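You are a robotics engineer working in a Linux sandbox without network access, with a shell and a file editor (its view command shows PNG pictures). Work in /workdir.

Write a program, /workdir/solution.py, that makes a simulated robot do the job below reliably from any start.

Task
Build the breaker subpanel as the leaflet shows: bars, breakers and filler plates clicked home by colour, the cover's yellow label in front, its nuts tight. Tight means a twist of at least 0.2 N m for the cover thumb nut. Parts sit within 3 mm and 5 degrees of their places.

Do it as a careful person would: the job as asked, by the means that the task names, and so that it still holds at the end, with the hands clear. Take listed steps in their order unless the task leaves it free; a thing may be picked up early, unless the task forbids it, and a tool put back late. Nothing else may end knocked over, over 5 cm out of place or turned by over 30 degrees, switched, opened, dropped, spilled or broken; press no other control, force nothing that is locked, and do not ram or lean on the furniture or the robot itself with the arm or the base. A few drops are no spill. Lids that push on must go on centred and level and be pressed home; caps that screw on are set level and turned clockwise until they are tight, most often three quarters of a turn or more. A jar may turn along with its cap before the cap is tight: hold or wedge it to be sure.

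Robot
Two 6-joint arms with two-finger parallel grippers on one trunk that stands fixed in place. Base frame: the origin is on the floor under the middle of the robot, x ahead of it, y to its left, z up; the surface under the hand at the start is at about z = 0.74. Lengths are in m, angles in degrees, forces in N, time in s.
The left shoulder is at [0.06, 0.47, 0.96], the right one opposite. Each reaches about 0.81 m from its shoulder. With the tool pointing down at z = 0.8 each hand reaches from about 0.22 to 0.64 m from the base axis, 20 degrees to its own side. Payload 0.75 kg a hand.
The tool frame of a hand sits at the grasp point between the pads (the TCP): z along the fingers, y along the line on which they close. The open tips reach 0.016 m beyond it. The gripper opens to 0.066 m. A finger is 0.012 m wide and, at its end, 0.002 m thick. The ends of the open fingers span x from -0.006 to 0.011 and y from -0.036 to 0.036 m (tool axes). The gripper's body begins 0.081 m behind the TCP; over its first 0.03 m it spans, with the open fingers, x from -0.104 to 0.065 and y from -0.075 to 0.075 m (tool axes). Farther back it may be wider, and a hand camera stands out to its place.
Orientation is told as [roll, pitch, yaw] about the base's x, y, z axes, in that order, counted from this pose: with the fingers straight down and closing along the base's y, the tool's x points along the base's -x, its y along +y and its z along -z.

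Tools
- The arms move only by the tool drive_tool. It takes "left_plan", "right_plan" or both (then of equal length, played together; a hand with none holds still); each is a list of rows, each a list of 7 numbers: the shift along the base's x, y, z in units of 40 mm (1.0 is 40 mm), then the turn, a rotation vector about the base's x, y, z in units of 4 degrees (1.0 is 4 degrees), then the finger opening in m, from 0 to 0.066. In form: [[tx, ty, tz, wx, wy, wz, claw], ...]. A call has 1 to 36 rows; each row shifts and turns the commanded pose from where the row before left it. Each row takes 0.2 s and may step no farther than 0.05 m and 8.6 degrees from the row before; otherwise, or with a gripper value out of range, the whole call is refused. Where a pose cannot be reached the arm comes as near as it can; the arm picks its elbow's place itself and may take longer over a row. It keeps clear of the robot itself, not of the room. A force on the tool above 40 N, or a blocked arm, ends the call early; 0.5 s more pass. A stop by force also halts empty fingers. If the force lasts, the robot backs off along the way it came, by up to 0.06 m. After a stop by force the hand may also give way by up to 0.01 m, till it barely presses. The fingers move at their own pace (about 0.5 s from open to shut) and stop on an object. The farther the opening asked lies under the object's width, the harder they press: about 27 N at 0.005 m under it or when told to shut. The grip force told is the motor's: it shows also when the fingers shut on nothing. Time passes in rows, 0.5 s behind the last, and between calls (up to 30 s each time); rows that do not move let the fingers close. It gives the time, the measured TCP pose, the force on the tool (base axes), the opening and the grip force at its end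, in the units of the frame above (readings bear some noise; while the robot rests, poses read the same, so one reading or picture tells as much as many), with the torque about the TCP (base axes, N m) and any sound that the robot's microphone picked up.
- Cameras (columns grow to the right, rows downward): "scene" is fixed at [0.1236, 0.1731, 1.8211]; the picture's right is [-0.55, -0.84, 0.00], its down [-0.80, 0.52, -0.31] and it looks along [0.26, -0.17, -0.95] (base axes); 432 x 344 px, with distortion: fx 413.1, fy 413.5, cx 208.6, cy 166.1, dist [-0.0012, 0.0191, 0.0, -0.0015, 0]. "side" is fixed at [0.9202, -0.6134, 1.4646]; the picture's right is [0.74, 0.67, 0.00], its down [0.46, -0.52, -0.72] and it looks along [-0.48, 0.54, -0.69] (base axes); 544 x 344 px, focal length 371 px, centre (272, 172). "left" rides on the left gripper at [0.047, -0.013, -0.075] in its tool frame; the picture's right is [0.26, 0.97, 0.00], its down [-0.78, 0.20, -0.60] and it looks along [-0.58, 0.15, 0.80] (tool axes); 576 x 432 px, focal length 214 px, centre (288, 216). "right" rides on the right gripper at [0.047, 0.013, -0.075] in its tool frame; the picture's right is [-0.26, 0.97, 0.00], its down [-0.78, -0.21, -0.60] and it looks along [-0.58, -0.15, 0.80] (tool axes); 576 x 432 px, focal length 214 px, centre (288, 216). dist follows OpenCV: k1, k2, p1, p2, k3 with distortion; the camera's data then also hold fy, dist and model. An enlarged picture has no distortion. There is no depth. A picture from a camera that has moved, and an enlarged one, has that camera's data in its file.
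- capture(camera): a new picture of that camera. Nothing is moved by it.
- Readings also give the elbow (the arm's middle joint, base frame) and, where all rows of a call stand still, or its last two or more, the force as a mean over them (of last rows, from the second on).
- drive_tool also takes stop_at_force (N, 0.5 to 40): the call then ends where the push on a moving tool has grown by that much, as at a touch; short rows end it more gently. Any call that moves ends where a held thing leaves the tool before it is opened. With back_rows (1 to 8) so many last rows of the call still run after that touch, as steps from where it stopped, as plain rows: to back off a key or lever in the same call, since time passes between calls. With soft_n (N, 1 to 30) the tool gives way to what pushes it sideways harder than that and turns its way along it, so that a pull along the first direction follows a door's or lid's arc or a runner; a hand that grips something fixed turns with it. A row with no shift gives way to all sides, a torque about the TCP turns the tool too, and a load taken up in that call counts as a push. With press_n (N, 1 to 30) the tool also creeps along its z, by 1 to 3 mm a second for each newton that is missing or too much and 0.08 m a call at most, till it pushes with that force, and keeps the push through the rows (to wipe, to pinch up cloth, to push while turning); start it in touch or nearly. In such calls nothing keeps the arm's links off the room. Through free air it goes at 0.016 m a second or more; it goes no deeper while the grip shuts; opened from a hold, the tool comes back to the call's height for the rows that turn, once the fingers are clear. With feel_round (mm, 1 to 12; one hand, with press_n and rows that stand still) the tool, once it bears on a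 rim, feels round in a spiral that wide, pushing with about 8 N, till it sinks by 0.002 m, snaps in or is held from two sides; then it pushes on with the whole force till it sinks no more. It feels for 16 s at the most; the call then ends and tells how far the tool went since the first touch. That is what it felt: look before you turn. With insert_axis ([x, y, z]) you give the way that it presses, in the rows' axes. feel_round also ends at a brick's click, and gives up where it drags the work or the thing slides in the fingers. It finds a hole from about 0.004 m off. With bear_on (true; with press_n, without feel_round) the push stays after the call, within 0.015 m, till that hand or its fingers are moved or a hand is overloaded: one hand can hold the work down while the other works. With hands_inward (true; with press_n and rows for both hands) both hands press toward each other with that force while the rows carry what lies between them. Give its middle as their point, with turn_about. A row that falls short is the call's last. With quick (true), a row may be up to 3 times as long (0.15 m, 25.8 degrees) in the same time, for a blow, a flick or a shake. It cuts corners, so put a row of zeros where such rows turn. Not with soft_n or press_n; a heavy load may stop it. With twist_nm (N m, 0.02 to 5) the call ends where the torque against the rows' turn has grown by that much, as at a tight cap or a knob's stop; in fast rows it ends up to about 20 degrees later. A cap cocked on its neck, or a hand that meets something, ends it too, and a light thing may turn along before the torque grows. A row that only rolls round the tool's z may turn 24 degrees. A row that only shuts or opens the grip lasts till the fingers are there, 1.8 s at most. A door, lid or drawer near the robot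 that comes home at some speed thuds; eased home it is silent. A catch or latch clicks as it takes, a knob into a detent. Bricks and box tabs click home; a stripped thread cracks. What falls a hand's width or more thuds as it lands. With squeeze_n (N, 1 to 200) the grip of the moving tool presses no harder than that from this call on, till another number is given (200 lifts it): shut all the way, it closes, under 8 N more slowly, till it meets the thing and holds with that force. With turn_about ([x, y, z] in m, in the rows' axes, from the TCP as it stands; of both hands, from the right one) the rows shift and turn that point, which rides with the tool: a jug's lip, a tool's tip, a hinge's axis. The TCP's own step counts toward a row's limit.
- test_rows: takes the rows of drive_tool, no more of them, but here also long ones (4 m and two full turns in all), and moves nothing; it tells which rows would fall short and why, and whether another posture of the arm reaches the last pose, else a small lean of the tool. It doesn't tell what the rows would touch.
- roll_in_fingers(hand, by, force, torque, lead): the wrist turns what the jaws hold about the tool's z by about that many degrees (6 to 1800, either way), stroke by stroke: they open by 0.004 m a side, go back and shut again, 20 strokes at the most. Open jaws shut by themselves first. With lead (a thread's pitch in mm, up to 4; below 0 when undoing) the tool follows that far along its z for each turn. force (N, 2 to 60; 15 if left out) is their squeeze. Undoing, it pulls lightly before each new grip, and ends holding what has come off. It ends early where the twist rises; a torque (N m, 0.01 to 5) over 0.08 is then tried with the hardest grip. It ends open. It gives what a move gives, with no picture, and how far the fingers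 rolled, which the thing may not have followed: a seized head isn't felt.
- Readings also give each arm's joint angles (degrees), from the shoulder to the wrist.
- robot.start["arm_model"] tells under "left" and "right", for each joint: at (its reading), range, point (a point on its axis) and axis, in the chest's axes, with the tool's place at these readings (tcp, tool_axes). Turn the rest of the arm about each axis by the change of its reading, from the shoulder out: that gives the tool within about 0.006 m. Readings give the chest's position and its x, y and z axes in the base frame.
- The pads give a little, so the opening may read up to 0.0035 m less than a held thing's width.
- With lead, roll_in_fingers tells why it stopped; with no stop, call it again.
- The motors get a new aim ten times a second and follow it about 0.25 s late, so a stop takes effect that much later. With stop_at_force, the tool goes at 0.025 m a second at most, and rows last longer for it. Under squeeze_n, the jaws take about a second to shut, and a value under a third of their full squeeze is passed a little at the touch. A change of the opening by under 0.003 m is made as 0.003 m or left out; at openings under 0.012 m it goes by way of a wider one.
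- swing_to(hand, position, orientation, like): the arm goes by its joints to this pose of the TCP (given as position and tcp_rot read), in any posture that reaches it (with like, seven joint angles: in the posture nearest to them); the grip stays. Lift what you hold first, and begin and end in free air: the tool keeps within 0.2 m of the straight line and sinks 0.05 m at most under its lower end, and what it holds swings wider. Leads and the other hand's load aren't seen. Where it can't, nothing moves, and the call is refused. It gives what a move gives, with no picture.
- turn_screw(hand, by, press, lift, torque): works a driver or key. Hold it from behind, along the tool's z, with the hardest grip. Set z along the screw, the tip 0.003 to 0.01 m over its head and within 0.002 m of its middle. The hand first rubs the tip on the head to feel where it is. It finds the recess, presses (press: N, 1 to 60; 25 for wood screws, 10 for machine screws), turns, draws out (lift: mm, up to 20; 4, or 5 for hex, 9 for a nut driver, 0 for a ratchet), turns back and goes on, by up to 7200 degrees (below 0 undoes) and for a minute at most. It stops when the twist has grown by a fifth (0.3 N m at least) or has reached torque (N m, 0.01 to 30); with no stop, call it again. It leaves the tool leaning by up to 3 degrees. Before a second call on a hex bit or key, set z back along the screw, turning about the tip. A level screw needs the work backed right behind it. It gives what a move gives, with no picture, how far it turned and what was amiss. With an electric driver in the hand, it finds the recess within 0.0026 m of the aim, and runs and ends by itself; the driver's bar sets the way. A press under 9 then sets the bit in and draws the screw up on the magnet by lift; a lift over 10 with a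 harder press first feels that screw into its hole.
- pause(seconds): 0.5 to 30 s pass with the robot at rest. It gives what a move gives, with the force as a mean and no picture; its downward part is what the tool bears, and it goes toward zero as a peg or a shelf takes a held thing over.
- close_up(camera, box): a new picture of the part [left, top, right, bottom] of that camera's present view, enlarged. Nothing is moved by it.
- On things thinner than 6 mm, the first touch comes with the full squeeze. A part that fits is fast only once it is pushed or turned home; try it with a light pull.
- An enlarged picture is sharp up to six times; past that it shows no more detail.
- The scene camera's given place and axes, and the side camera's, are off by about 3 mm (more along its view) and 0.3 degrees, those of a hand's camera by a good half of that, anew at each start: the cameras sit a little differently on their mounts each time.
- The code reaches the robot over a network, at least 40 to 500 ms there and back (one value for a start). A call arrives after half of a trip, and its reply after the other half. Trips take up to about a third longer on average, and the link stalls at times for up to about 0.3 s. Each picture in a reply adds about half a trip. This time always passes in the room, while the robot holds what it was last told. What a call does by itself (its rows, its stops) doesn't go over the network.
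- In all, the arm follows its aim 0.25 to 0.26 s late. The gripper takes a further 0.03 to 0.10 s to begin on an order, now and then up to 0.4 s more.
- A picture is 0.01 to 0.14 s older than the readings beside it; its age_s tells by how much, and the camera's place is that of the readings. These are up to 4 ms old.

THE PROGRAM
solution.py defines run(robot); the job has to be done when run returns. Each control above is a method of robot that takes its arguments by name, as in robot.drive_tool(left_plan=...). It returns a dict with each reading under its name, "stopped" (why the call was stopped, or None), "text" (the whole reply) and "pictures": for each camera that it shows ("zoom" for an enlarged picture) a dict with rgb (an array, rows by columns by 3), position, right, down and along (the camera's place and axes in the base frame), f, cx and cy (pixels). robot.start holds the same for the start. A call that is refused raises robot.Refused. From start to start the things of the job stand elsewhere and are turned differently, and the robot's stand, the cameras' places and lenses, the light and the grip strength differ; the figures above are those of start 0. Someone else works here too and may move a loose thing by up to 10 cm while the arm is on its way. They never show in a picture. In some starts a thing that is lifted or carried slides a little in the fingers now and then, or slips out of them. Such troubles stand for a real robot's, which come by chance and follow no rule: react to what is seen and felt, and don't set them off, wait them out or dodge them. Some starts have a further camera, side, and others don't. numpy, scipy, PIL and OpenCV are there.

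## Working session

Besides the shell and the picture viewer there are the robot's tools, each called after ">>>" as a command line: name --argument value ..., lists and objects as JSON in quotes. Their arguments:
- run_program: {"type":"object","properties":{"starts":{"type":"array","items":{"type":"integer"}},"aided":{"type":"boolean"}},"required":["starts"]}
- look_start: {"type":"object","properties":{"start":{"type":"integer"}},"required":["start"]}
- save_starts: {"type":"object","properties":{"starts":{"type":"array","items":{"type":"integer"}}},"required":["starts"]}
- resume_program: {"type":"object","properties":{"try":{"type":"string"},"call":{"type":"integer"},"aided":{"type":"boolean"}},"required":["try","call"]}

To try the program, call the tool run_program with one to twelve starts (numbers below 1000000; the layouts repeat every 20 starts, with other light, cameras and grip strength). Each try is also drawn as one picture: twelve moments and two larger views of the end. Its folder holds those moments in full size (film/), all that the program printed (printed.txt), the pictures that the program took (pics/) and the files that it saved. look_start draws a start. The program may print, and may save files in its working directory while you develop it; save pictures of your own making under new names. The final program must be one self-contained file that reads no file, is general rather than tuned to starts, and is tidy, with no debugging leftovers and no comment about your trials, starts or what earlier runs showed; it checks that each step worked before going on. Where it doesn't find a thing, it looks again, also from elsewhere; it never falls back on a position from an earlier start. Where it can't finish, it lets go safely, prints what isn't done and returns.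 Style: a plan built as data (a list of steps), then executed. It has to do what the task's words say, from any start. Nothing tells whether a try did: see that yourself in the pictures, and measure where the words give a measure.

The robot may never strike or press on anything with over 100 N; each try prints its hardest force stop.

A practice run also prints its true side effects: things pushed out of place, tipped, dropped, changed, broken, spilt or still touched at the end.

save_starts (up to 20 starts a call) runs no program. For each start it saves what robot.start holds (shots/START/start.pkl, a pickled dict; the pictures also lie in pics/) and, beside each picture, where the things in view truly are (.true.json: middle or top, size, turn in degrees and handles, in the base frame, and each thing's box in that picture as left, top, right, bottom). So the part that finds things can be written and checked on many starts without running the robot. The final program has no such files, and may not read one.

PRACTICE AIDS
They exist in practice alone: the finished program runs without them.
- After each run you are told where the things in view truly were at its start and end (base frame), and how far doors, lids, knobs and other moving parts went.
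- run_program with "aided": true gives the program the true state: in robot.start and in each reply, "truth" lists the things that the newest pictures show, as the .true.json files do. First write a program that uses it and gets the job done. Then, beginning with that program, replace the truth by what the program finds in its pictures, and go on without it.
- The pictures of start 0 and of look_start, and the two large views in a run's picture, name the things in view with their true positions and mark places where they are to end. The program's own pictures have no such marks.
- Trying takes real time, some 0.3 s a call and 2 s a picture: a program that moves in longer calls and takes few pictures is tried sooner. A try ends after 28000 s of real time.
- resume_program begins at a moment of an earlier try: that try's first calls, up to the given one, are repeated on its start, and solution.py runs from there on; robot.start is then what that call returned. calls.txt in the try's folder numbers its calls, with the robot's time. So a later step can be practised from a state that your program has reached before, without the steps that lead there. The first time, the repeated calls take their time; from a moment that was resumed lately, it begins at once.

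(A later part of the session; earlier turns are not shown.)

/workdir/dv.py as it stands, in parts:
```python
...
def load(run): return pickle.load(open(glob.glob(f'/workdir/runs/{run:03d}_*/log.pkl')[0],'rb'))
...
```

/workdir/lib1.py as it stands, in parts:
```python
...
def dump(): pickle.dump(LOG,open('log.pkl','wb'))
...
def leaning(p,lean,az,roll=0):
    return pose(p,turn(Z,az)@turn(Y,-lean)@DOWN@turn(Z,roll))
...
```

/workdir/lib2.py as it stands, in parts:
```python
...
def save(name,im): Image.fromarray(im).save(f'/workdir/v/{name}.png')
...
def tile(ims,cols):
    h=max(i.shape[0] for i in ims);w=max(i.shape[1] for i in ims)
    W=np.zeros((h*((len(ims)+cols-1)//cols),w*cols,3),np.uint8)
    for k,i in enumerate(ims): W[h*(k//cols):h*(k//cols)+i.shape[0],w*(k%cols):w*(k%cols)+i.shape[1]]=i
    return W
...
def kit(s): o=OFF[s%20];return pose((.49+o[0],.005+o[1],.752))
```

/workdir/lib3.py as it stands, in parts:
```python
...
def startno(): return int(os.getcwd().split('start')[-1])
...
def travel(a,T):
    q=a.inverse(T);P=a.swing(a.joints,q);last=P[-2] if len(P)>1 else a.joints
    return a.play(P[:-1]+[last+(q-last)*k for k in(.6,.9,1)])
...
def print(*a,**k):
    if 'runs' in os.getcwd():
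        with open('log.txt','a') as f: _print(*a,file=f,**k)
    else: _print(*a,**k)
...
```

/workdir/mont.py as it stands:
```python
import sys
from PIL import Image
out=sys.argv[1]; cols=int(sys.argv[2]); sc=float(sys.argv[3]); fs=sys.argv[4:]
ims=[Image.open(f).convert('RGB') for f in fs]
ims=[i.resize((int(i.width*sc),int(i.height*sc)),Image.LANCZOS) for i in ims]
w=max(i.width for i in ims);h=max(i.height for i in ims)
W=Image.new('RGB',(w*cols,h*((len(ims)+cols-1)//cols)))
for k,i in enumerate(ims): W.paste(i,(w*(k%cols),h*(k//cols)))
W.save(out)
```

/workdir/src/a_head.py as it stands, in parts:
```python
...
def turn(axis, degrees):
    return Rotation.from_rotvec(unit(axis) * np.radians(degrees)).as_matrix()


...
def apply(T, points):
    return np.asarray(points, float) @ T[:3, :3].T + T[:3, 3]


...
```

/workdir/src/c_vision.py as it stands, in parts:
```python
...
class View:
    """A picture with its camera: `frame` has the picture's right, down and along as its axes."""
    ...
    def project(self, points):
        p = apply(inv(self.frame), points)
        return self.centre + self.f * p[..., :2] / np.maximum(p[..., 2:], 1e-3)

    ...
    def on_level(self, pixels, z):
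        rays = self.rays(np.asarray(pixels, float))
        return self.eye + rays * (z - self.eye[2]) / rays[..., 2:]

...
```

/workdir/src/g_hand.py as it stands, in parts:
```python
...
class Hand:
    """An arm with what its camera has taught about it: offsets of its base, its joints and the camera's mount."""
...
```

View /workdir/runs/014_start3/film.png

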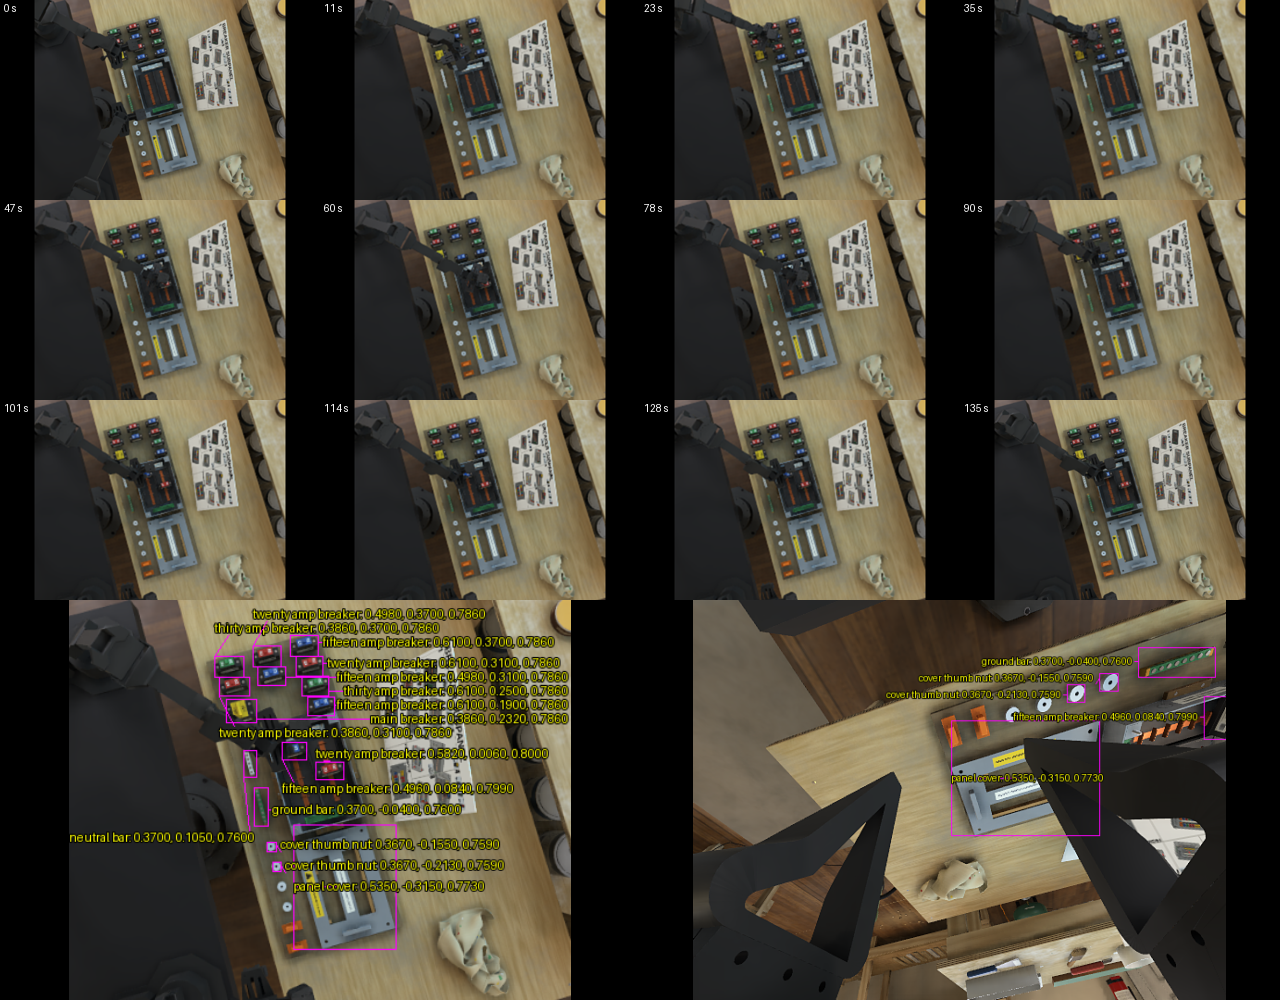

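```bash
cd /workdir && python3 -c "
import pickle,json,glob
from PIL import Image
for f in sorted(glob.glob('runs/006_start8/pics/*zoom.png'))[-6:]+sorted(glob.glob('runs/003_start1/pics/*zoom.png')):
    j=json.load(open(f[:-3]+'json'));print(f,Image.open(f).size,{k:v for k,v in j.items() if k in('f','cx','cy','box','camera')})
s=pickle.load(open('shots/0/start.pkl','rb'))
print(s['arm_model']['left']['range'],s['arm_model']['right']['range']);print({k:(v if k!='rgb' else v.shape) for k,v in s['pictures']['scene'].items()})
"; grep close_up runs/006_start8/calls.txt | tail -5; grep close_up runs/003_start1/calls.txt
python3 mont.py v/m.png 2 1 shots/{0,5,8,13}/pics/*side.png 2>&1 | tail -1; ls shots/*/pics/*side.png | wc -l
```

```text
runs/006_start8/pics/018_zoom.png (576, 432) {'f': 642.7, 'cx': 291.0, 'cy': 225.0}
runs/006_start8/pics/019_zoom.png (576, 432) {'f': 642.7, 'cx': 849.0, 'cy': 246.0}
runs/006_start8/pics/021_zoom.png (432, 343) {'f': 1751.2, 'cx': 262.0, 'cy': -143.0}
runs/006_start8/pics/022_zoom.png (432, 343) {'f': 2595.5, 'cx': 626.8, 'cy': -335.9}
runs/006_start8/pics/024_zoom.png (544, 344) {'f': 1819.0, 'cx': 40.0, 'cy': -96.0}
runs/006_start8/pics/025_zoom.png (544, 344) {'f': 2697.1, 'cx': 156.3, 'cy': -527.9}
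runs/003_start1/pics/001_zoom.png (432, 343) {'f': 869.4, 'cx': 434.7, 'cy': 335.1}
runs/003_start1/pics/002_zoom.png (432, 343) {'f': 2110.1, 'cx': 991.9, 'cy': 568.2}
runs/003_start1/pics/003_zoom.png (432, 343) {'f': 1845.8, 'cx': 616.8, 'cy': 626.0}
runs/003_start1/pics/004_zoom.png (432, 343) {'f': 1847.8, 'cx': 788.6, 'cy': 326.3}
runs/003_start1/pics/005_zoom.png (432, 343) {'f': 1845.8, 'cx': 509.8, 'cy': 454.8}
runs/003_start1/pics/006_zoom.png (432, 343) {'f': 1135.7, 'cx': 251.6, 'cy': 174.3}
runs/003_start1/pics/007_zoom.png (432, 343) {'f': 984.6, 'cx': 361.1, 'cy': 14.0}
runs/003_start1/pics/008_zoom.png (432, 343) {'f': 984.6, 'cx': 63.7, 'cy': 334.1}
[[-175.0, 175.0], [-104.0, 70.0], [0.0, 0.0], [2.0, 178.0], [-175.0, 175.0], [-105.0, 126.0], [-175.0, 175.0]] [[-175.0, 175.0], [-104.0, 70.0], [0.0, 0.0], [2.0, 178.0], [-175.0, 175.0], [-105.0, 126.0], [-175.0, 175.0]]
{'position': array([0.1236, 0.1731, 1.8211]), 'right': array([-0.5451, -0.8383,  0.    ]), 'down': array([-0.7964,  0.5179, -0.3124]), 'along': array([ 0.2619, -0.1703, -0.9499]), 'f': 413.1, 'cx': 208.6, 'cy': 166.1, 'fy': 413.5, 'dist': array([-0.0012,  0.0191,  0.    , -0.0015,  0.    ]), 'model': 'radial', 'age_s': 0.042, 'rgb': (344, 432, 3)}
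16 21.4 s close_up
18 22.2 s close_up
19 22.6 s close_up
21 23.4 s close_up
22 23.8 s close_up
1 0.1 s close_up
2 0.3 s close_up
3 0.6 s close_up
4 0.8 s close_up
5 1.1 s close_up
6 1.3 s close_up
7 1.6 s close_up
8 1.8 s close_up
20
```

```bash
cd /workdir && python3 mont.py v/m.png 3 0.8 shots/{0,5,8,13,10,19}/pics/*side.png
```

```text
(no output)
```

View /workdir/v/m.png

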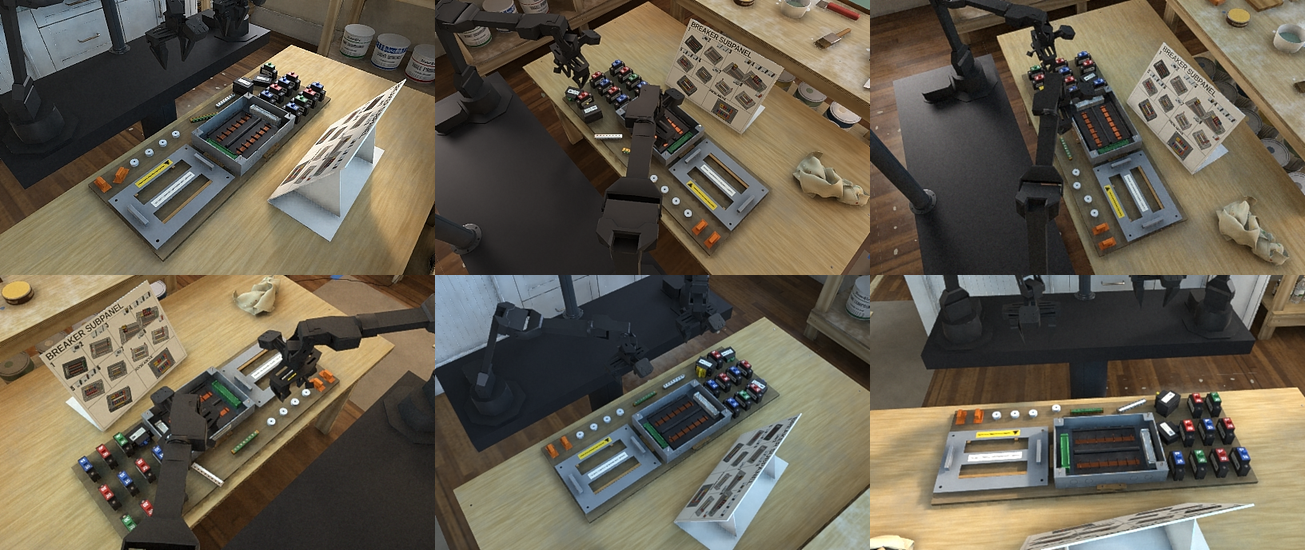

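```bash
cd /workdir && cat runs/009_start16/solution.py | head -30; cat runs/005_start8/solution.py; python3 mont.py v/m.png 3 0.7 runs/005_start8/pics/00{4_left,5_zoom,6_zoom,7_zoom,8_zoom,9_zoom}.png
```

```text
exec(open('/workdir/lib1.py').read())
def run(robot):
    out={};print('t0',time.time()%10000)
    try: go(robot,out)
    finally: pickle.dump(out,open('hist.pkl','wb'));dump();print('t1',time.time()%10000)
def go(robot,out):
    a=JArm(robot,'left');b=JArm(robot,'right')
    b.go(leaning([0.25,-0.5,1.05],0,0))
    T=leaning([0.53,0.0,0.87],40,-25)
    a.go(shifted(T,[0,0,.08]));a.go(T,tail=1)
    q0=a.c.inverse(T)
    for j,step in enumerate((.08,.1,.1,.25,.2,.25)):
        n=len(a.hist);q=q0.copy()
        for k,d in enumerate([1]*7+[-1]*14):
            q[j]+=np.radians(step)*d;a.play([a.c.forward(q)])
            if j in(0,3) and k%2==0: a.snap('j%d'%j)
        out[j]=a.hist[n:];a.go(T)
    rng=np.random.default_rng(0)
    for amp,n in((0.5,8),(.9,12),(1.4,16)):
        m=len(a.hist)
        for k in range(8):
            q=q0+np.radians(rng.normal(size=6)*.4)
            a.play([a.c.forward(q)]+[a.c.forward(q+np.radians(amp)*np.array([.7,.6,-.5,1.5,1,1.5])*(-1)**i*(1-i/n)) for i in range(n+1)])
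            if amp==.9: a.snap('dither')
        out['d',amp]=a.hist[m:]
import sys;sys.path.insert(0,'/workdir')
from lib0 import *
def run(robot):
    a=Arm(robot,'left');b=Arm(robot,'right')
    b.go([0.25,-0.4,1.05],[0,0,0])
    C=np.array([0.485,0.1,0.78])
    p,R=lookat(C,0.26,80,0);a.go(p,R,tail=1);a.show()
    snap(robot,a,'left')
    snap(robot,a,'left',C,2.2)
    for d in ([0.04,0.09,0],[0.04,-0.09,0],[-0.05,0.09,0],[-0.05,-0.09,0]):
        snap(robot,a,'left',C+d,4)
    p,R=lookat(C,0.24,45,-20);a.go(p,R,tail=1);a.show()
    snap(robot,a,'left')
    snap(robot,a,'left',C,2.2)
    for d in ([0.04,0.09,0],[0.04,-0.09,0],[-0.05,0.09,0],[-0.05,-0.09,0]):
        snap(robot,a,'left',C+d,4)
    C=np.array([0.336,0.39,0.79])
    p,R=lookat(C,0.22,40,-35);p[2]=max(p[2],0.87);a.go([0.25,0.45,1.0],R);a.go(p,R,tail=1);a.show()
    snap(robot,a,'left')
    snap(robot,a,'left',C,2.2)
    snap(robot,a,'left',[0.336,0.332,0.79],4)
    snap(robot,a,'left',[0.336,0.47,0.79],4)
    snap(robot,a,'left',[0.548,0.349,0.77],6)
    snap(robot,a,'left',[0.32,0.205,0.76],4)
```

View /workdir/v/m.png

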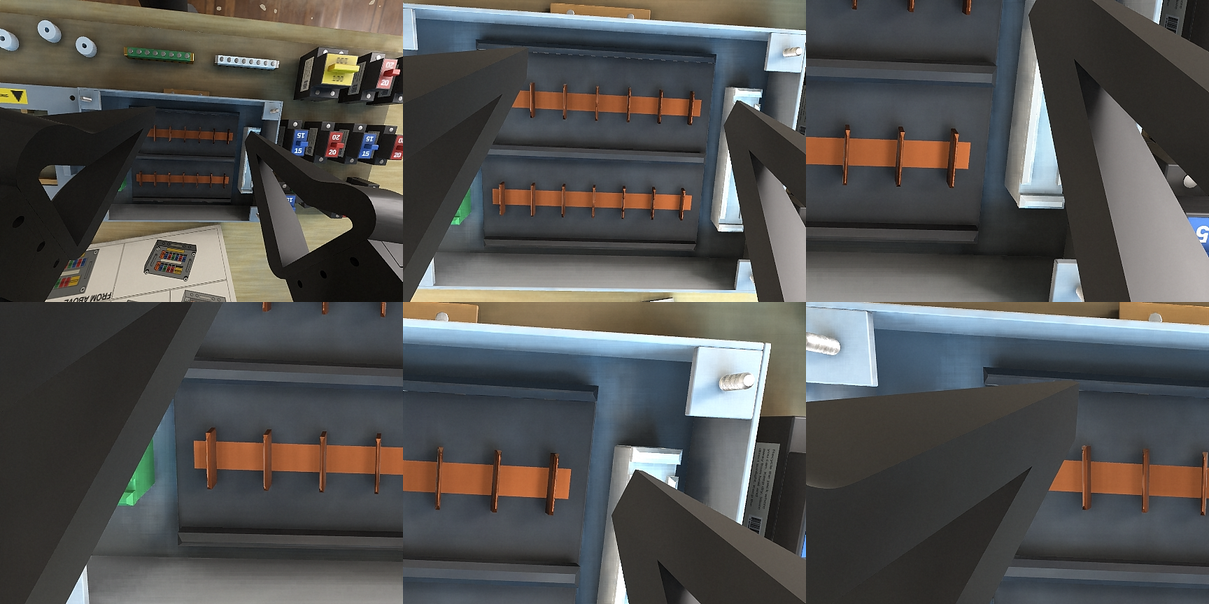

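```bash
cd /workdir && sed -i 's/^PLAY = .*/PLAY = np.radians([0.1, 0.85, 0.3, 0.12, 0.25, 0.1])/' src/g_hand.py && cat > solution.py <<'EOF'
exec(open('/workdir/lib3.py').read())
def run(robot):
    try: go(robot)
    finally: dump()
def zoom(robot,sv,pts,tag):
    px=sv.project(pts);lo,hi=px.min(0),px.max(0);c=(lo+hi)/2;h=((hi-lo)/sv.size).max()*sv.size/2
    h=np.minimum(h,sv.size/2);c=np.clip(c,h,sv.size-h)
    p=robot.close_up(camera='scene',box=[int(v) for v in(*(c-h),*(c+h))])['pictures']['zoom'];LOG.append((tag,p))
def go(robot):
    s=startno();K=kit(s)
    for h,sg in(('left',1),('right',-1)):
        a=Hand(robot,h,inv(K));az=sg*55
        travel(a,inv(K)@leaning(a.chain.shoulder+turn(Z,az)@X*.24+Z*.06,0,az))
    p=robot.capture(camera='scene')['pictures']['scene'];LOG.append(('full',p));sv=View(p)
    for y in np.linspace(-.42,.34,5):
        for x in(-.14,.04):
            zoom(robot,sv,apply(K,[(x+i*.1,y+j*.12,z) for i in BOTH for j in BOTH for z in(0,.06)]),'tile')
    zoom(robot,sv,apply(K,[(i*.13,j*.17,z) for i in BOTH for j in BOTH for z in(0,.06)]),'box')
    zoom(robot,sv,apply(K,[(.3+i*.15,j*.3,z) for i in BOTH for j in BOTH for z in(0,.2)]),'leaf')
    for y in(-.15,-.05,.05,.15):
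        for x,z in((.23,.04),(.33,.14)):
            zoom(robot,sv,apply(K,[(x+i*.06,y+j*.07,z) for i in BOTH for j in BOTH]),'leafz')
EOF
```

```text
(no output)
```

>>> run_program --starts '[0,1,2,4,5,6,7,9,10,18]'

```text
start 0: the program ran to its end; ended at 18 s after 23 calls; force stops 0; side effects: none; picture: runs/017_start0/film.png
truly, at the start (base frame, m): panel cover middle [0.485, -0.315, 0.773], turned -90.0 degrees; twenty amp breaker middle [0.448, 0.25, 0.786], turned -90.0 degrees; twenty amp breaker middle [0.56, 0.31, 0.786], turned -90.0 degrees; thirty amp breaker middle [0.336, 0.37, 0.786], turned -90.0 degrees; fifteen amp breaker middle [0.56, 0.19, 0.786], turned -90.0 degrees; fifteen amp breaker middle [0.56, 0.37, 0.786], turned -90.0 degrees; twenty amp breaker middle [0.345, 0.318, 0.764], turned 35.0 degrees; fifteen amp breaker middle [0.448, 0.31, 0.786], turned -90.0 degrees; thirty amp breaker middle [0.56, 0.25, 0.786], turned -90.0 degrees; twenty amp breaker middle [0.448, 0.37, 0.786], turned -90.0 degrees; fifteen amp breaker middle [0.448, 0.19, 0.786], turned -90.0 degrees; main breaker middle [0.328, 0.214, 0.778], turned 38.0 degrees; neutral bar middle [0.32, 0.105, 0.76], turned 0.0 degrees; ground bar middle [0.326, -0.021, 0.758], turned 27.0 degrees; cover thumb nut middle [0.317, -0.155, 0.759], turned -90.0 degrees; cover thumb nut middle [0.317, -0.213, 0.759], turned -90.0 degrees
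truly, at the end (base frame, m): panel cover middle [0.485, -0.315, 0.773], turned -90.0 degrees; twenty amp breaker middle [0.448, 0.25, 0.786], turned -90.0 degrees; twenty amp breaker middle [0.56, 0.31, 0.786], turned -90.0 degrees; thirty amp breaker middle [0.336, 0.37, 0.786], turned -90.0 degrees; fifteen amp breaker middle [0.56, 0.19, 0.786], turned -90.0 degrees; fifteen amp breaker middle [0.56, 0.37, 0.786], turned -90.0 degrees; twenty amp breaker middle [0.345, 0.318, 0.764], turned 35.0 degrees; fifteen amp breaker middle [0.448, 0.31, 0.786], turned -90.0 degrees; thirty amp breaker middle [0.56, 0.25, 0.786], turned -90.0 degrees; twenty amp breaker middle [0.448, 0.37, 0.786], turned -90.0 degrees; fifteen amp breaker middle [0.448, 0.19, 0.786], turned -90.0 degrees; main breaker middle [0.328, 0.214, 0.778], turned 38.0 degrees; neutral bar middle [0.32, 0.105, 0.76], turned 0.0 degrees; ground bar middle [0.326, -0.021, 0.758], turned 27.0 degrees; cover thumb nut middle [0.317, -0.155, 0.759], turned -90.0 degrees; cover thumb nut middle [0.317, -0.213, 0.759], turned -90.0 degrees

start 1: the program ran to its end; ended at 13 s after 23 calls; force stops 0; side effects: none; picture: runs/017_start1/film.png
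truly, at the start (base frame, m): panel cover middle [0.585, -0.315, 0.773], turned -90.0 degrees; twenty amp breaker middle [0.548, 0.25, 0.786], turned -90.0 degrees; twenty amp breaker middle [0.66, 0.31, 0.786], turned -90.0 degrees; thirty amp breaker middle [0.436, 0.37, 0.786], turned -90.0 degrees; fifteen amp breaker middle [0.66, 0.19, 0.786], turned -90.0 degrees; fifteen amp breaker middle [0.66, 0.37, 0.786], turned -90.0 degrees; twenty amp breaker middle [0.429, 0.308, 0.764], turned 19.0 degrees; fifteen amp breaker middle [0.548, 0.31, 0.786], turned -90.0 degrees; thirty amp breaker middle [0.66, 0.25, 0.786], turned -90.0 degrees; twenty amp breaker middle [0.548, 0.37, 0.786], turned -90.0 degrees; fifteen amp breaker middle [0.548, 0.19, 0.786], turned -90.0 degrees; main breaker middle [0.436, 0.232, 0.786], turned -90.0 degrees; neutral bar middle [0.437, 0.1, 0.758], turned 27.0 degrees; ground bar middle [0.42, -0.04, 0.76], turned 0.0 degrees; cover thumb nut middle [0.417, -0.155, 0.759], turned -90.0 degrees; cover thumb nut middle [0.417, -0.213, 0.759], turned -90.0 degrees
truly, at the end (base frame, m): panel cover middle [0.585, -0.315, 0.773], turned -90.0 degrees; twenty amp breaker middle [0.548, 0.25, 0.786], turned -90.0 degrees; twenty amp breaker middle [0.66, 0.31, 0.786], turned -90.0 degrees; thirty amp breaker middle [0.436, 0.37, 0.786], turned -90.0 degrees; fifteen amp breaker middle [0.66, 0.19, 0.786], turned -90.0 degrees; fifteen amp breaker middle [0.66, 0.37, 0.786], turned -90.0 degrees; twenty amp breaker middle [0.429, 0.308, 0.764], turned 19.0 degrees; fifteen amp breaker middle [0.548, 0.31, 0.786], turned -90.0 degrees; thirty amp breaker middle [0.66, 0.25, 0.786], turned -90.0 degrees; twenty amp breaker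 middle [0.548, 0.37, 0.786], turned -90.0 degrees; fifteen amp breaker middle [0.548, 0.19, 0.786], turned -90.0 degrees; main breaker middle [0.436, 0.232, 0.786], turned -90.0 degrees; neutral bar middle [0.437, 0.1, 0.758], turned 27.0 degrees; ground bar middle [0.42, -0.04, 0.76], turned 0.0 degrees; cover thumb nut middle [0.417, -0.155, 0.759], turned -90.0 degrees; cover thumb nut middle [0.417, -0.213, 0.759], turned -90.0 degrees

start 2: the program ran to its end; ended at 18 s after 23 calls; force stops 0; side effects: none; picture: runs/017_start2/film.png
truly, at the start (base frame, m): panel cover middle [0.535, -0.265, 0.773], turned -90.0 degrees; twenty amp breaker middle [0.498, 0.3, 0.786], turned -90.0 degrees; twenty amp breaker middle [0.61, 0.36, 0.786], turned -90.0 degrees; thirty amp breaker middle [0.386, 0.42, 0.786], turned -90.0 degrees; fifteen amp breaker middle [0.61, 0.24, 0.786], turned -90.0 degrees; fifteen amp breaker middle [0.61, 0.42, 0.786], turned -90.0 degrees; twenty amp breaker middle [0.386, 0.36, 0.786], turned -90.0 degrees; fifteen amp breaker middle [0.498, 0.36, 0.786], turned -90.0 degrees; thirty amp breaker middle [0.592, 0.288, 0.764], turned 33.0 degrees; twenty amp breaker middle [0.498, 0.42, 0.786], turned -90.0 degrees; fifteen amp breaker middle [0.498, 0.24, 0.786], turned -90.0 degrees; main breaker middle [0.399, 0.267, 0.778], turned 13.0 degrees; neutral bar middle [0.37, 0.155, 0.76], turned 0.0 degrees; ground bar middle [0.37, 0.01, 0.76], turned 0.0 degrees; cover thumb nut middle [0.367, -0.105, 0.759], turned -90.0 degrees; cover thumb nut middle [0.363, -0.151, 0.759], turned -59.0 degrees
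truly, at the end (base frame, m): panel cover middle [0.535, -0.265, 0.773], turned -90.0 degrees; twenty amp breaker middle [0.498, 0.3, 0.786], turned -90.0 degrees; twenty amp breaker middle [0.61, 0.36, 0.786], turned -90.0 degrees; thirty amp breaker middle [0.386, 0.42, 0.786], turned -90.0 degrees; fifteen amp breaker middle [0.61, 0.24, 0.786], turned -90.0 degrees; fifteen amp breaker middle [0.61, 0.42, 0.786], turned -90.0 degrees; twenty amp breaker middle [0.386, 0.36, 0.786], turned -90.0 degrees; fifteen amp breaker middle [0.498, 0.36, 0.786], turned -90.0 degrees; thirty amp breaker middle [0.592, 0.288, 0.764], turned 33.0 degrees; twenty amp breaker middle [0.498, 0.42, 0.786], turned -90.0 degrees; fifteen amp breaker middle [0.498, 0.24, 0.786], turned -90.0 degrees; main breaker middle [0.399, 0.267, 0.778], turned 13.0 degrees; neutral bar middle [0.37, 0.155, 0.76], turned 0.0 degrees; ground bar middle [0.37, 0.01, 0.76], turned 0.0 degrees; cover thumb nut middle [0.367, -0.105, 0.759], turned -90.0 degrees; cover thumb nut middle [0.363, -0.151, 0.759], turned -59.0 degrees

start 4: the program ran to its end; ended at 13 s after 23 calls; force stops 0; side effects: none; picture: runs/017_start4/film.png
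truly, at the start (base frame, m): panel cover middle [0.485, -0.365, 0.773], turned -90.0 degrees; twenty amp breaker middle [0.448, 0.2, 0.786], turned -90.0 degrees; twenty amp breaker middle [0.56, 0.26, 0.786], turned -90.0 degrees; thirty amp breaker middle [0.336, 0.32, 0.786], turned -90.0 degrees; fifteen amp breaker middle [0.56, 0.14, 0.786], turned -90.0 degrees; fifteen amp breaker middle [0.56, 0.32, 0.786], turned -90.0 degrees; twenty amp breaker middle [0.336, 0.26, 0.786], turned -90.0 degrees; fifteen amp breaker middle [0.448, 0.26, 0.786], turned -90.0 degrees; thirty amp breaker middle [0.542, 0.195, 0.764], turned 19.0 degrees; twenty amp breaker middle [0.448, 0.32, 0.786], turned -90.0 degrees; fifteen amp breaker middle [0.448, 0.14, 0.786], turned -90.0 degrees; main breaker middle [0.348, 0.198, 0.778], turned 34.0 degrees; neutral bar middle [0.32, 0.055, 0.76], turned 0.0 degrees; ground bar middle [0.32, -0.09, 0.76], turned 0.0 degrees; cover thumb nut middle [0.317, -0.205, 0.759], turned -90.0 degrees; cover thumb nut middle [0.317, -0.263, 0.759], turned -90.0 degrees
truly, at the end (base frame, m): panel cover middle [0.485, -0.365, 0.773], turned -90.0 degrees; twenty amp breaker middle [0.448, 0.2, 0.786], turned -90.0 degrees; twenty amp breaker middle [0.56, 0.26, 0.786], turned -90.0 degrees; thirty amp breaker middle [0.336, 0.32, 0.786], turned -90.0 degrees; fifteen amp breaker middle [0.56, 0.14, 0.786], turned -90.0 degrees; fifteen amp breaker middle [0.56, 0.32, 0.786], turned -90.0 degrees; twenty amp breaker middle [0.336, 0.26, 0.786], turned -90.0 degrees; fifteen amp breaker middle [0.448, 0.26, 0.786], turned -90.0 degrees; thirty amp breaker middle [0.542, 0.195, 0.764], turned 19.0 degrees; twenty amp breaker middle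 [0.448, 0.32, 0.786], turned -90.0 degrees; fifteen amp breaker middle [0.448, 0.14, 0.786], turned -90.0 degrees; main breaker middle [0.348, 0.198, 0.778], turned 34.0 degrees; neutral bar middle [0.32, 0.055, 0.76], turned 0.0 degrees; ground bar middle [0.32, -0.09, 0.76], turned 0.0 degrees; cover thumb nut middle [0.317, -0.205, 0.759], turned -90.0 degrees; cover thumb nut middle [0.317, -0.263, 0.759], turned -90.0 degrees

start 5: the program ran to its end; ended at 21 s after 23 calls; force stops 0; side effects: none; picture: runs/017_start5/film.png
truly, at the start (base frame, m): panel cover middle [0.535, -0.365, 0.773], turned -90.0 degrees; twenty amp breaker middle [0.498, 0.2, 0.786], turned -90.0 degrees; twenty amp breaker middle [0.61, 0.26, 0.786], turned -90.0 degrees; thirty amp breaker middle [0.368, 0.329, 0.764], turned 78.0 degrees; fifteen amp breaker middle [0.61, 0.14, 0.786], turned -90.0 degrees; fifteen amp breaker middle [0.61, 0.32, 0.786], turned -90.0 degrees; twenty amp breaker middle [0.386, 0.26, 0.786], turned -90.0 degrees; fifteen amp breaker middle [0.498, 0.26, 0.786], turned -90.0 degrees; thirty amp breaker middle [0.61, 0.2, 0.786], turned -90.0 degrees; twenty amp breaker middle [0.498, 0.32, 0.786], turned -90.0 degrees; fifteen amp breaker middle [0.498, 0.14, 0.786], turned -90.0 degrees; main breaker middle [0.37, 0.191, 0.778], turned 38.0 degrees; neutral bar middle [0.354, 0.054, 0.758], turned 145.0 degrees; ground bar middle [0.385, -0.081, 0.758], turned 29.0 degrees; cover thumb nut middle [0.367, -0.205, 0.759], turned -90.0 degrees; cover thumb nut middle [0.367, -0.263, 0.759], turned -90.0 degrees
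truly, at the end (base frame, m): panel cover middle [0.535, -0.365, 0.773], turned -90.0 degrees; twenty amp breaker middle [0.498, 0.2, 0.786], turned -90.0 degrees; twenty amp breaker middle [0.61, 0.26, 0.786], turned -90.0 degrees; thirty amp breaker middle [0.368, 0.329, 0.764], turned 78.0 degrees; fifteen amp breaker middle [0.61, 0.14, 0.786], turned -90.0 degrees; fifteen amp breaker middle [0.61, 0.32, 0.786], turned -90.0 degrees; twenty amp breaker middle [0.386, 0.26, 0.786], turned -90.0 degrees; fifteen amp breaker middle [0.498, 0.26, 0.786], turned -90.0 degrees; thirty amp breaker middle [0.61, 0.2, 0.786], turned -90.0 degrees; twenty amp breaker middle [0.498, 0.32, 0.786], turned -90.0 degrees; fifteen amp breaker middle [0.498, 0.14, 0.786], turned -90.0 degrees; main breaker middle [0.37, 0.191, 0.778], turned 38.0 degrees; neutral bar middle [0.354, 0.054, 0.758], turned 145.0 degrees; ground bar middle [0.385, -0.081, 0.758], turned 29.0 degrees; cover thumb nut middle [0.367, -0.205, 0.759], turned -90.0 degrees; cover thumb nut middle [0.367, -0.263, 0.759], turned -90.0 degrees

start 6: the program ran to its end; ended at 12 s after 23 calls; force stops 0; side effects: none; picture: runs/017_start6/film.png
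truly, at the start (base frame, m): panel cover middle [0.485, -0.315, 0.773], turned -90.0 degrees; twenty amp breaker middle [0.448, 0.25, 0.786], turned -90.0 degrees; twenty amp breaker middle [0.56, 0.31, 0.786], turned -90.0 degrees; thirty amp breaker middle [0.336, 0.37, 0.786], turned -90.0 degrees; fifteen amp breaker middle [0.56, 0.19, 0.786], turned -90.0 degrees; fifteen amp breaker middle [0.556, 0.381, 0.764], turned 75.0 degrees; twenty amp breaker middle [0.336, 0.31, 0.786], turned -90.0 degrees; fifteen amp breaker middle [0.448, 0.31, 0.786], turned -90.0 degrees; thirty amp breaker middle [0.56, 0.25, 0.786], turned -90.0 degrees; twenty amp breaker middle [0.448, 0.37, 0.786], turned -90.0 degrees; fifteen amp breaker middle [0.448, 0.19, 0.786], turned -90.0 degrees; main breaker middle [0.336, 0.232, 0.786], turned -90.0 degrees; neutral bar middle [0.32, 0.105, 0.76], turned 0.0 degrees; ground bar middle [0.317, -0.016, 0.758], turned 85.0 degrees; cover thumb nut middle [0.303, -0.142, 0.759], turned -8.0 degrees; cover thumb nut middle [0.3, -0.208, 0.759], turned -99.0 degrees
truly, at the end (base frame, m): panel cover middle [0.485, -0.315, 0.773], turned -90.0 degrees; twenty amp breaker middle [0.448, 0.25, 0.786], turned -90.0 degrees; twenty amp breaker middle [0.56, 0.31, 0.786], turned -90.0 degrees; thirty amp breaker middle [0.336, 0.37, 0.786], turned -90.0 degrees; fifteen amp breaker middle [0.56, 0.19, 0.786], turned -90.0 degrees; fifteen amp breaker middle [0.556, 0.381, 0.764], turned 75.0 degrees; twenty amp breaker middle [0.336, 0.31, 0.786], turned -90.0 degrees; fifteen amp breaker middle [0.448, 0.31, 0.786], turned -90.0 degrees; thirty amp breaker middle [0.56, 0.25, 0.786], turned -90.0 degrees; twenty amp breaker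 middle [0.448, 0.37, 0.786], turned -90.0 degrees; fifteen amp breaker middle [0.448, 0.19, 0.786], turned -90.0 degrees; main breaker middle [0.336, 0.232, 0.786], turned -90.0 degrees; neutral bar middle [0.32, 0.105, 0.76], turned 0.0 degrees; ground bar middle [0.317, -0.016, 0.758], turned 85.0 degrees; cover thumb nut middle [0.303, -0.142, 0.759], turned -8.0 degrees; cover thumb nut middle [0.3, -0.208, 0.759], turned -99.0 degrees

start 7: the program ran to its end; ended at 22 s after 23 calls; force stops 0; side effects: none; picture: runs/017_start7/film.png
truly, at the start (base frame, m): panel cover middle [0.535, -0.265, 0.773], turned -90.0 degrees; twenty amp breaker middle [0.498, 0.3, 0.786], turned -90.0 degrees; twenty amp breaker middle [0.61, 0.36, 0.786], turned -90.0 degrees; thirty amp breaker middle [0.386, 0.42, 0.786], turned -90.0 degrees; fifteen amp breaker middle [0.61, 0.24, 0.786], turned -90.0 degrees; fifteen amp breaker middle [0.61, 0.42, 0.786], turned -90.0 degrees; twenty amp breaker middle [0.386, 0.36, 0.786], turned -90.0 degrees; fifteen amp breaker middle [0.498, 0.36, 0.786], turned -90.0 degrees; thirty amp breaker middle [0.61, 0.3, 0.786], turned -90.0 degrees; twenty amp breaker middle [0.498, 0.42, 0.786], turned -90.0 degrees; fifteen amp breaker middle [0.498, 0.24, 0.786], turned -90.0 degrees; main breaker middle [0.386, 0.282, 0.786], turned -90.0 degrees; neutral bar middle [0.359, 0.187, 0.758], turned 57.0 degrees; ground bar middle [0.356, 0.082, 0.758], turned -177.0 degrees; cover thumb nut middle [0.367, -0.105, 0.759], turned -90.0 degrees; cover thumb nut middle [0.353, -0.157, 0.759], turned 53.0 degrees
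truly, at the end (base frame, m): panel cover middle [0.535, -0.265, 0.773], turned -90.0 degrees; twenty amp breaker middle [0.498, 0.3, 0.786], turned -90.0 degrees; twenty amp breaker middle [0.61, 0.36, 0.786], turned -90.0 degrees; thirty amp breaker middle [0.386, 0.42, 0.786], turned -90.0 degrees; fifteen amp breaker middle [0.61, 0.24, 0.786], turned -90.0 degrees; fifteen amp breaker middle [0.61, 0.42, 0.786], turned -90.0 degrees; twenty amp breaker middle [0.386, 0.36, 0.786], turned -90.0 degrees; fifteen amp breaker middle [0.498, 0.36, 0.786], turned -90.0 degrees; thirty amp breaker middle [0.61, 0.3, 0.786], turned -90.0 degrees; twenty amp breaker middle [0.498, 0.42, 0.786], turned -90.0 degrees; fifteen amp breaker middle [0.498, 0.24, 0.786], turned -90.0 degrees; main breaker middle [0.386, 0.282, 0.786], turned -90.0 degrees; neutral bar middle [0.359, 0.187, 0.758], turned 57.0 degrees; ground bar middle [0.356, 0.082, 0.758], turned -177.0 degrees; cover thumb nut middle [0.367, -0.105, 0.759], turned -90.0 degrees; cover thumb nut middle [0.353, -0.157, 0.759], turned 53.0 degrees

start 9: the program ran to its end; ended at 16 s after 23 calls; force stops 0; side effects: none; picture: runs/017_start9/film.png
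truly, at the start (base frame, m): panel cover middle [0.485, -0.365, 0.773], turned -90.0 degrees; twenty amp breaker middle [0.448, 0.2, 0.786], turned -90.0 degrees; twenty amp breaker middle [0.56, 0.26, 0.786], turned -90.0 degrees; thirty amp breaker middle [0.336, 0.32, 0.786], turned -90.0 degrees; fifteen amp breaker middle [0.56, 0.14, 0.786], turned -90.0 degrees; fifteen amp breaker middle [0.56, 0.32, 0.786], turned -90.0 degrees; twenty amp breaker middle [0.336, 0.26, 0.786], turned -90.0 degrees; fifteen amp breaker middle [0.448, 0.26, 0.786], turned -90.0 degrees; thirty amp breaker middle [0.56, 0.2, 0.786], turned -90.0 degrees; twenty amp breaker middle [0.442, 0.331, 0.764], turned 33.0 degrees; fifteen amp breaker middle [0.448, 0.14, 0.786], turned -90.0 degrees; main breaker middle [0.357, 0.174, 0.778], turned 13.0 degrees; neutral bar middle [0.32, 0.055, 0.76], turned 0.0 degrees; ground bar middle [0.32, -0.09, 0.76], turned 0.0 degrees; cover thumb nut middle [0.317, -0.205, 0.759], turned -90.0 degrees; cover thumb nut middle [0.317, -0.263, 0.759], turned -90.0 degrees
truly, at the end (base frame, m): panel cover middle [0.485, -0.365, 0.773], turned -90.0 degrees; twenty amp breaker middle [0.448, 0.2, 0.786], turned -90.0 degrees; twenty amp breaker middle [0.56, 0.26, 0.786], turned -90.0 degrees; thirty amp breaker middle [0.336, 0.32, 0.786], turned -90.0 degrees; fifteen amp breaker middle [0.56, 0.14, 0.786], turned -90.0 degrees; fifteen amp breaker middle [0.56, 0.32, 0.786], turned -90.0 degrees; twenty amp breaker middle [0.336, 0.26, 0.786], turned -90.0 degrees; fifteen amp breaker middle [0.448, 0.26, 0.786], turned -90.0 degrees; thirty amp breaker middle [0.56, 0.2, 0.786], turned -90.0 degrees; twenty amp breaker middle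 [0.442, 0.331, 0.764], turned 33.0 degrees; fifteen amp breaker middle [0.448, 0.14, 0.786], turned -90.0 degrees; main breaker middle [0.357, 0.174, 0.778], turned 13.0 degrees; neutral bar middle [0.32, 0.055, 0.76], turned 0.0 degrees; ground bar middle [0.32, -0.09, 0.76], turned 0.0 degrees; cover thumb nut middle [0.317, -0.205, 0.759], turned -90.0 degrees; cover thumb nut middle [0.317, -0.263, 0.759], turned -90.0 degrees

start 10: the program ran to its end; ended at 21 s after 23 calls; force stops 0; side effects: none; picture: runs/017_start10/film.png
truly, at the start (base frame, m): panel cover middle [0.485, -0.265, 0.773], turned -90.0 degrees; twenty amp breaker middle [0.448, 0.3, 0.786], turned -90.0 degrees; twenty amp breaker middle [0.56, 0.36, 0.786], turned -90.0 degrees; thirty amp breaker middle [0.344, 0.428, 0.764], turned 47.0 degrees; fifteen amp breaker middle [0.56, 0.24, 0.786], turned -90.0 degrees; fifteen amp breaker middle [0.538, 0.415, 0.764], turned 35.0 degrees; twenty amp breaker middle [0.336, 0.36, 0.786], turned -90.0 degrees; fifteen amp breaker middle [0.448, 0.36, 0.786], turned -90.0 degrees; thirty amp breaker middle [0.56, 0.3, 0.786], turned -90.0 degrees; twenty amp breaker middle [0.448, 0.42, 0.786], turned -90.0 degrees; fifteen amp breaker middle [0.448, 0.24, 0.786], turned -90.0 degrees; main breaker middle [0.346, 0.289, 0.778], turned 13.0 degrees; neutral bar middle [0.32, 0.155, 0.76], turned 0.0 degrees; ground bar middle [0.32, 0.01, 0.76], turned 0.0 degrees; cover thumb nut middle [0.317, -0.105, 0.759], turned -90.0 degrees; cover thumb nut middle [0.317, -0.163, 0.759], turned -90.0 degrees
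truly, at the end (base frame, m): panel cover middle [0.485, -0.265, 0.773], turned -90.0 degrees; twenty amp breaker middle [0.448, 0.3, 0.786], turned -90.0 degrees; twenty amp breaker middle [0.56, 0.36, 0.786], turned -90.0 degrees; thirty amp breaker middle [0.344, 0.428, 0.764], turned 47.0 degrees; fifteen amp breaker middle [0.56, 0.24, 0.786], turned -90.0 degrees; fifteen amp breaker middle [0.538, 0.415, 0.764], turned 35.0 degrees; twenty amp breaker middle [0.336, 0.36, 0.786], turned -90.0 degrees; fifteen amp breaker middle [0.448, 0.36, 0.786], turned -90.0 degrees; thirty amp breaker middle [0.56, 0.3, 0.786], turned -90.0 degrees; twenty amp breaker middle [0.448, 0.42, 0.786], turned -90.0 degrees; fifteen amp breaker middle [0.448, 0.24, 0.786], turned -90.0 degrees; main breaker middle [0.346, 0.289, 0.778], turned 13.0 degrees; neutral bar middle [0.32, 0.155, 0.76], turned 0.0 degrees; ground bar middle [0.32, 0.01, 0.76], turned 0.0 degrees; cover thumb nut middle [0.317, -0.105, 0.759], turned -90.0 degrees; cover thumb nut middle [0.317, -0.163, 0.759], turned -90.0 degrees

start 18: the program ran to its end; ended at 14 s after 23 calls; force stops 0; side effects: none; picture: runs/017_start18/film.png
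truly, at the start (base frame, m): panel cover middle [0.485, -0.365, 0.773], turned -90.0 degrees; twenty amp breaker middle [0.448, 0.2, 0.786], turned -90.0 degrees; twenty amp breaker middle [0.56, 0.26, 0.786], turned -90.0 degrees; thirty amp breaker middle [0.336, 0.32, 0.786], turned -90.0 degrees; fifteen amp breaker middle [0.56, 0.14, 0.786], turned -90.0 degrees; fifteen amp breaker middle [0.568, 0.307, 0.764], turned 23.0 degrees; twenty amp breaker middle [0.348, 0.271, 0.786], turned -72.0 degrees; fifteen amp breaker middle [0.448, 0.26, 0.786], turned -90.0 degrees; thirty amp breaker middle [0.56, 0.2, 0.786], turned -90.0 degrees; twenty amp breaker middle [0.448, 0.32, 0.786], turned -90.0 degrees; fifteen amp breaker middle [0.448, 0.14, 0.786], turned -90.0 degrees; main breaker middle [0.323, 0.193, 0.778], turned 14.0 degrees; neutral bar middle [0.324, 0.082, 0.758], turned 27.0 degrees; ground bar middle [0.32, -0.09, 0.76], turned 0.0 degrees; cover thumb nut middle [0.334, -0.214, 0.759], turned -3.0 degrees; cover thumb nut middle [0.317, -0.263, 0.759], turned -90.0 degrees
truly, at the end (base frame, m): panel cover middle [0.485, -0.365, 0.773], turned -90.0 degrees; twenty amp breaker middle [0.448, 0.2, 0.786], turned -90.0 degrees; twenty amp breaker middle [0.56, 0.26, 0.786], turned -90.0 degrees; thirty amp breaker middle [0.336, 0.32, 0.786], turned -90.0 degrees; fifteen amp breaker middle [0.56, 0.14, 0.786], turned -90.0 degrees; fifteen amp breaker middle [0.568, 0.307, 0.764], turned 23.0 degrees; twenty amp breaker middle [0.348, 0.271, 0.786], turned -72.0 degrees; fifteen amp breaker middle [0.448, 0.26, 0.786], turned -90.0 degrees; thirty amp breaker middle [0.56, 0.2, 0.786], turned -90.0 degrees; twenty amp breaker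 middle [0.448, 0.32, 0.786], turned -90.0 degrees; fifteen amp breaker middle [0.448, 0.14, 0.786], turned -90.0 degrees; main breaker middle [0.323, 0.193, 0.778], turned 14.0 degrees; neutral bar middle [0.324, 0.082, 0.758], turned 27.0 degrees; ground bar middle [0.32, -0.09, 0.76], turned 0.0 degrees; cover thumb nut middle [0.334, -0.214, 0.759], turned -3.0 degrees; cover thumb nut middle [0.317, -0.263, 0.759], turned -90.0 degrees
```

```bash
cd /workdir && cat > t15.py <<'EOF'
exec(open('/workdir/lib2.py').read())
ims=[]
for s in (0,1,2,4,5,6,7,9,10,18):
    L=pickle.load(open(f'runs/017_start{s}/log.pkl','rb'));K=kit(s)
    ims.append([p for t,p in L if t=='leaf'][0]['rgb'])
save('m',tile(ims,4))
EOF
python3 t15.py
```

```text
(no output)
```

View /workdir/v/m.png

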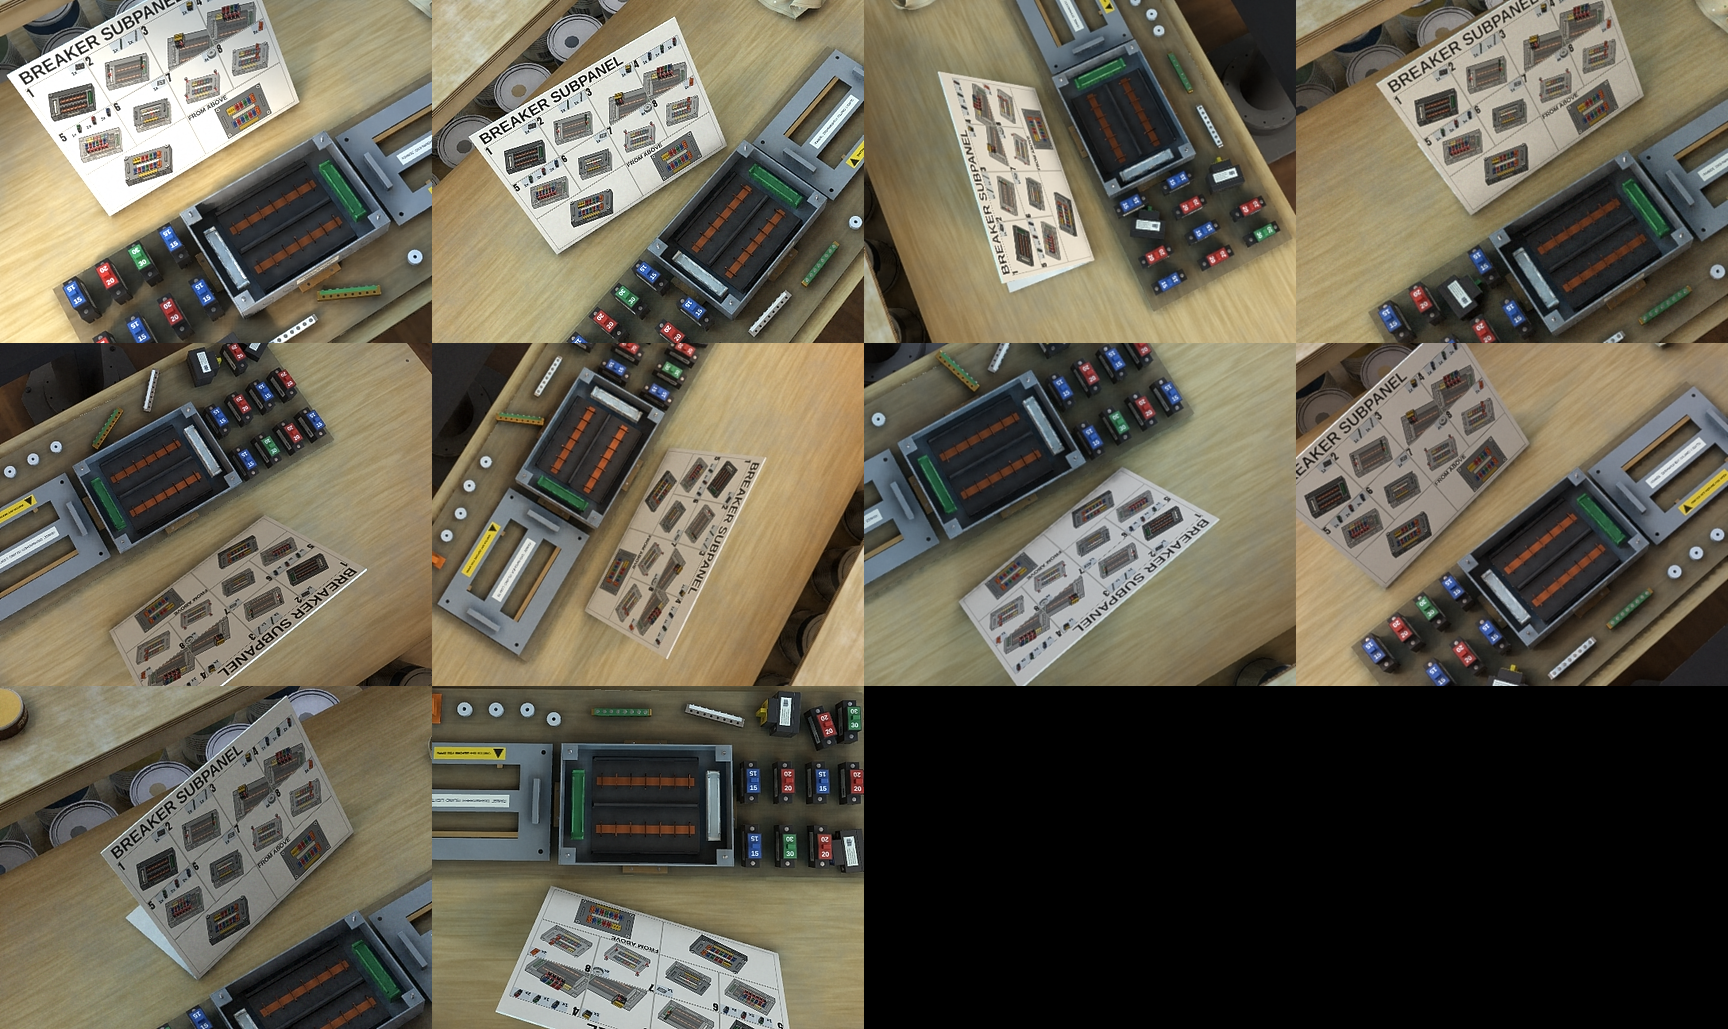

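```bash
cd /workdir && cat > t15.py <<'EOF'
exec(open('/workdir/lib2.py').read())
ims=[]
at={0:(243,110),1:(675-432,160),2:(1035-864,130),4:(1592-1296,107),5:(158,608-343),6:(612-432,572-343),7:(1010-864,575-343),9:(1490-1296,470-343),10:(303,850-686),18:(605-432,918-686)}
for s,px in at.items():
    L=pickle.load(open(f'runs/017_start{s}/log.pkl','rb'));K=kit(s)
    v=View([p for t,p in L if t=='leaf'][0]);P=v.on_level(px,.79)
    best=None
    for t,p in L:
        if t=='leafz':
            w=View(p);c=w.project(P);m=min(*c,*(w.size-c))
            if best is None or m>best[0]: best=(m,w,c)
    _,w,c=best
    d=w.project(P+[0,-.01,0])-c;a=np.degrees(np.arctan2(d[1],d[0]))
    M=cv2.getRotationMatrix2D(tuple(c),a,2.4*2000/w.f*np.linalg.norm(P-w.eye)/1.2);M[:,2]+=np.array([190,130])-c
    ims.append(cv2.warpAffine(w.rgb,M,(380,260),flags=cv2.INTER_CUBIC))
save('m',tile(ims,4))
EOF
python3 t15.py
```

```text
(no output)
```

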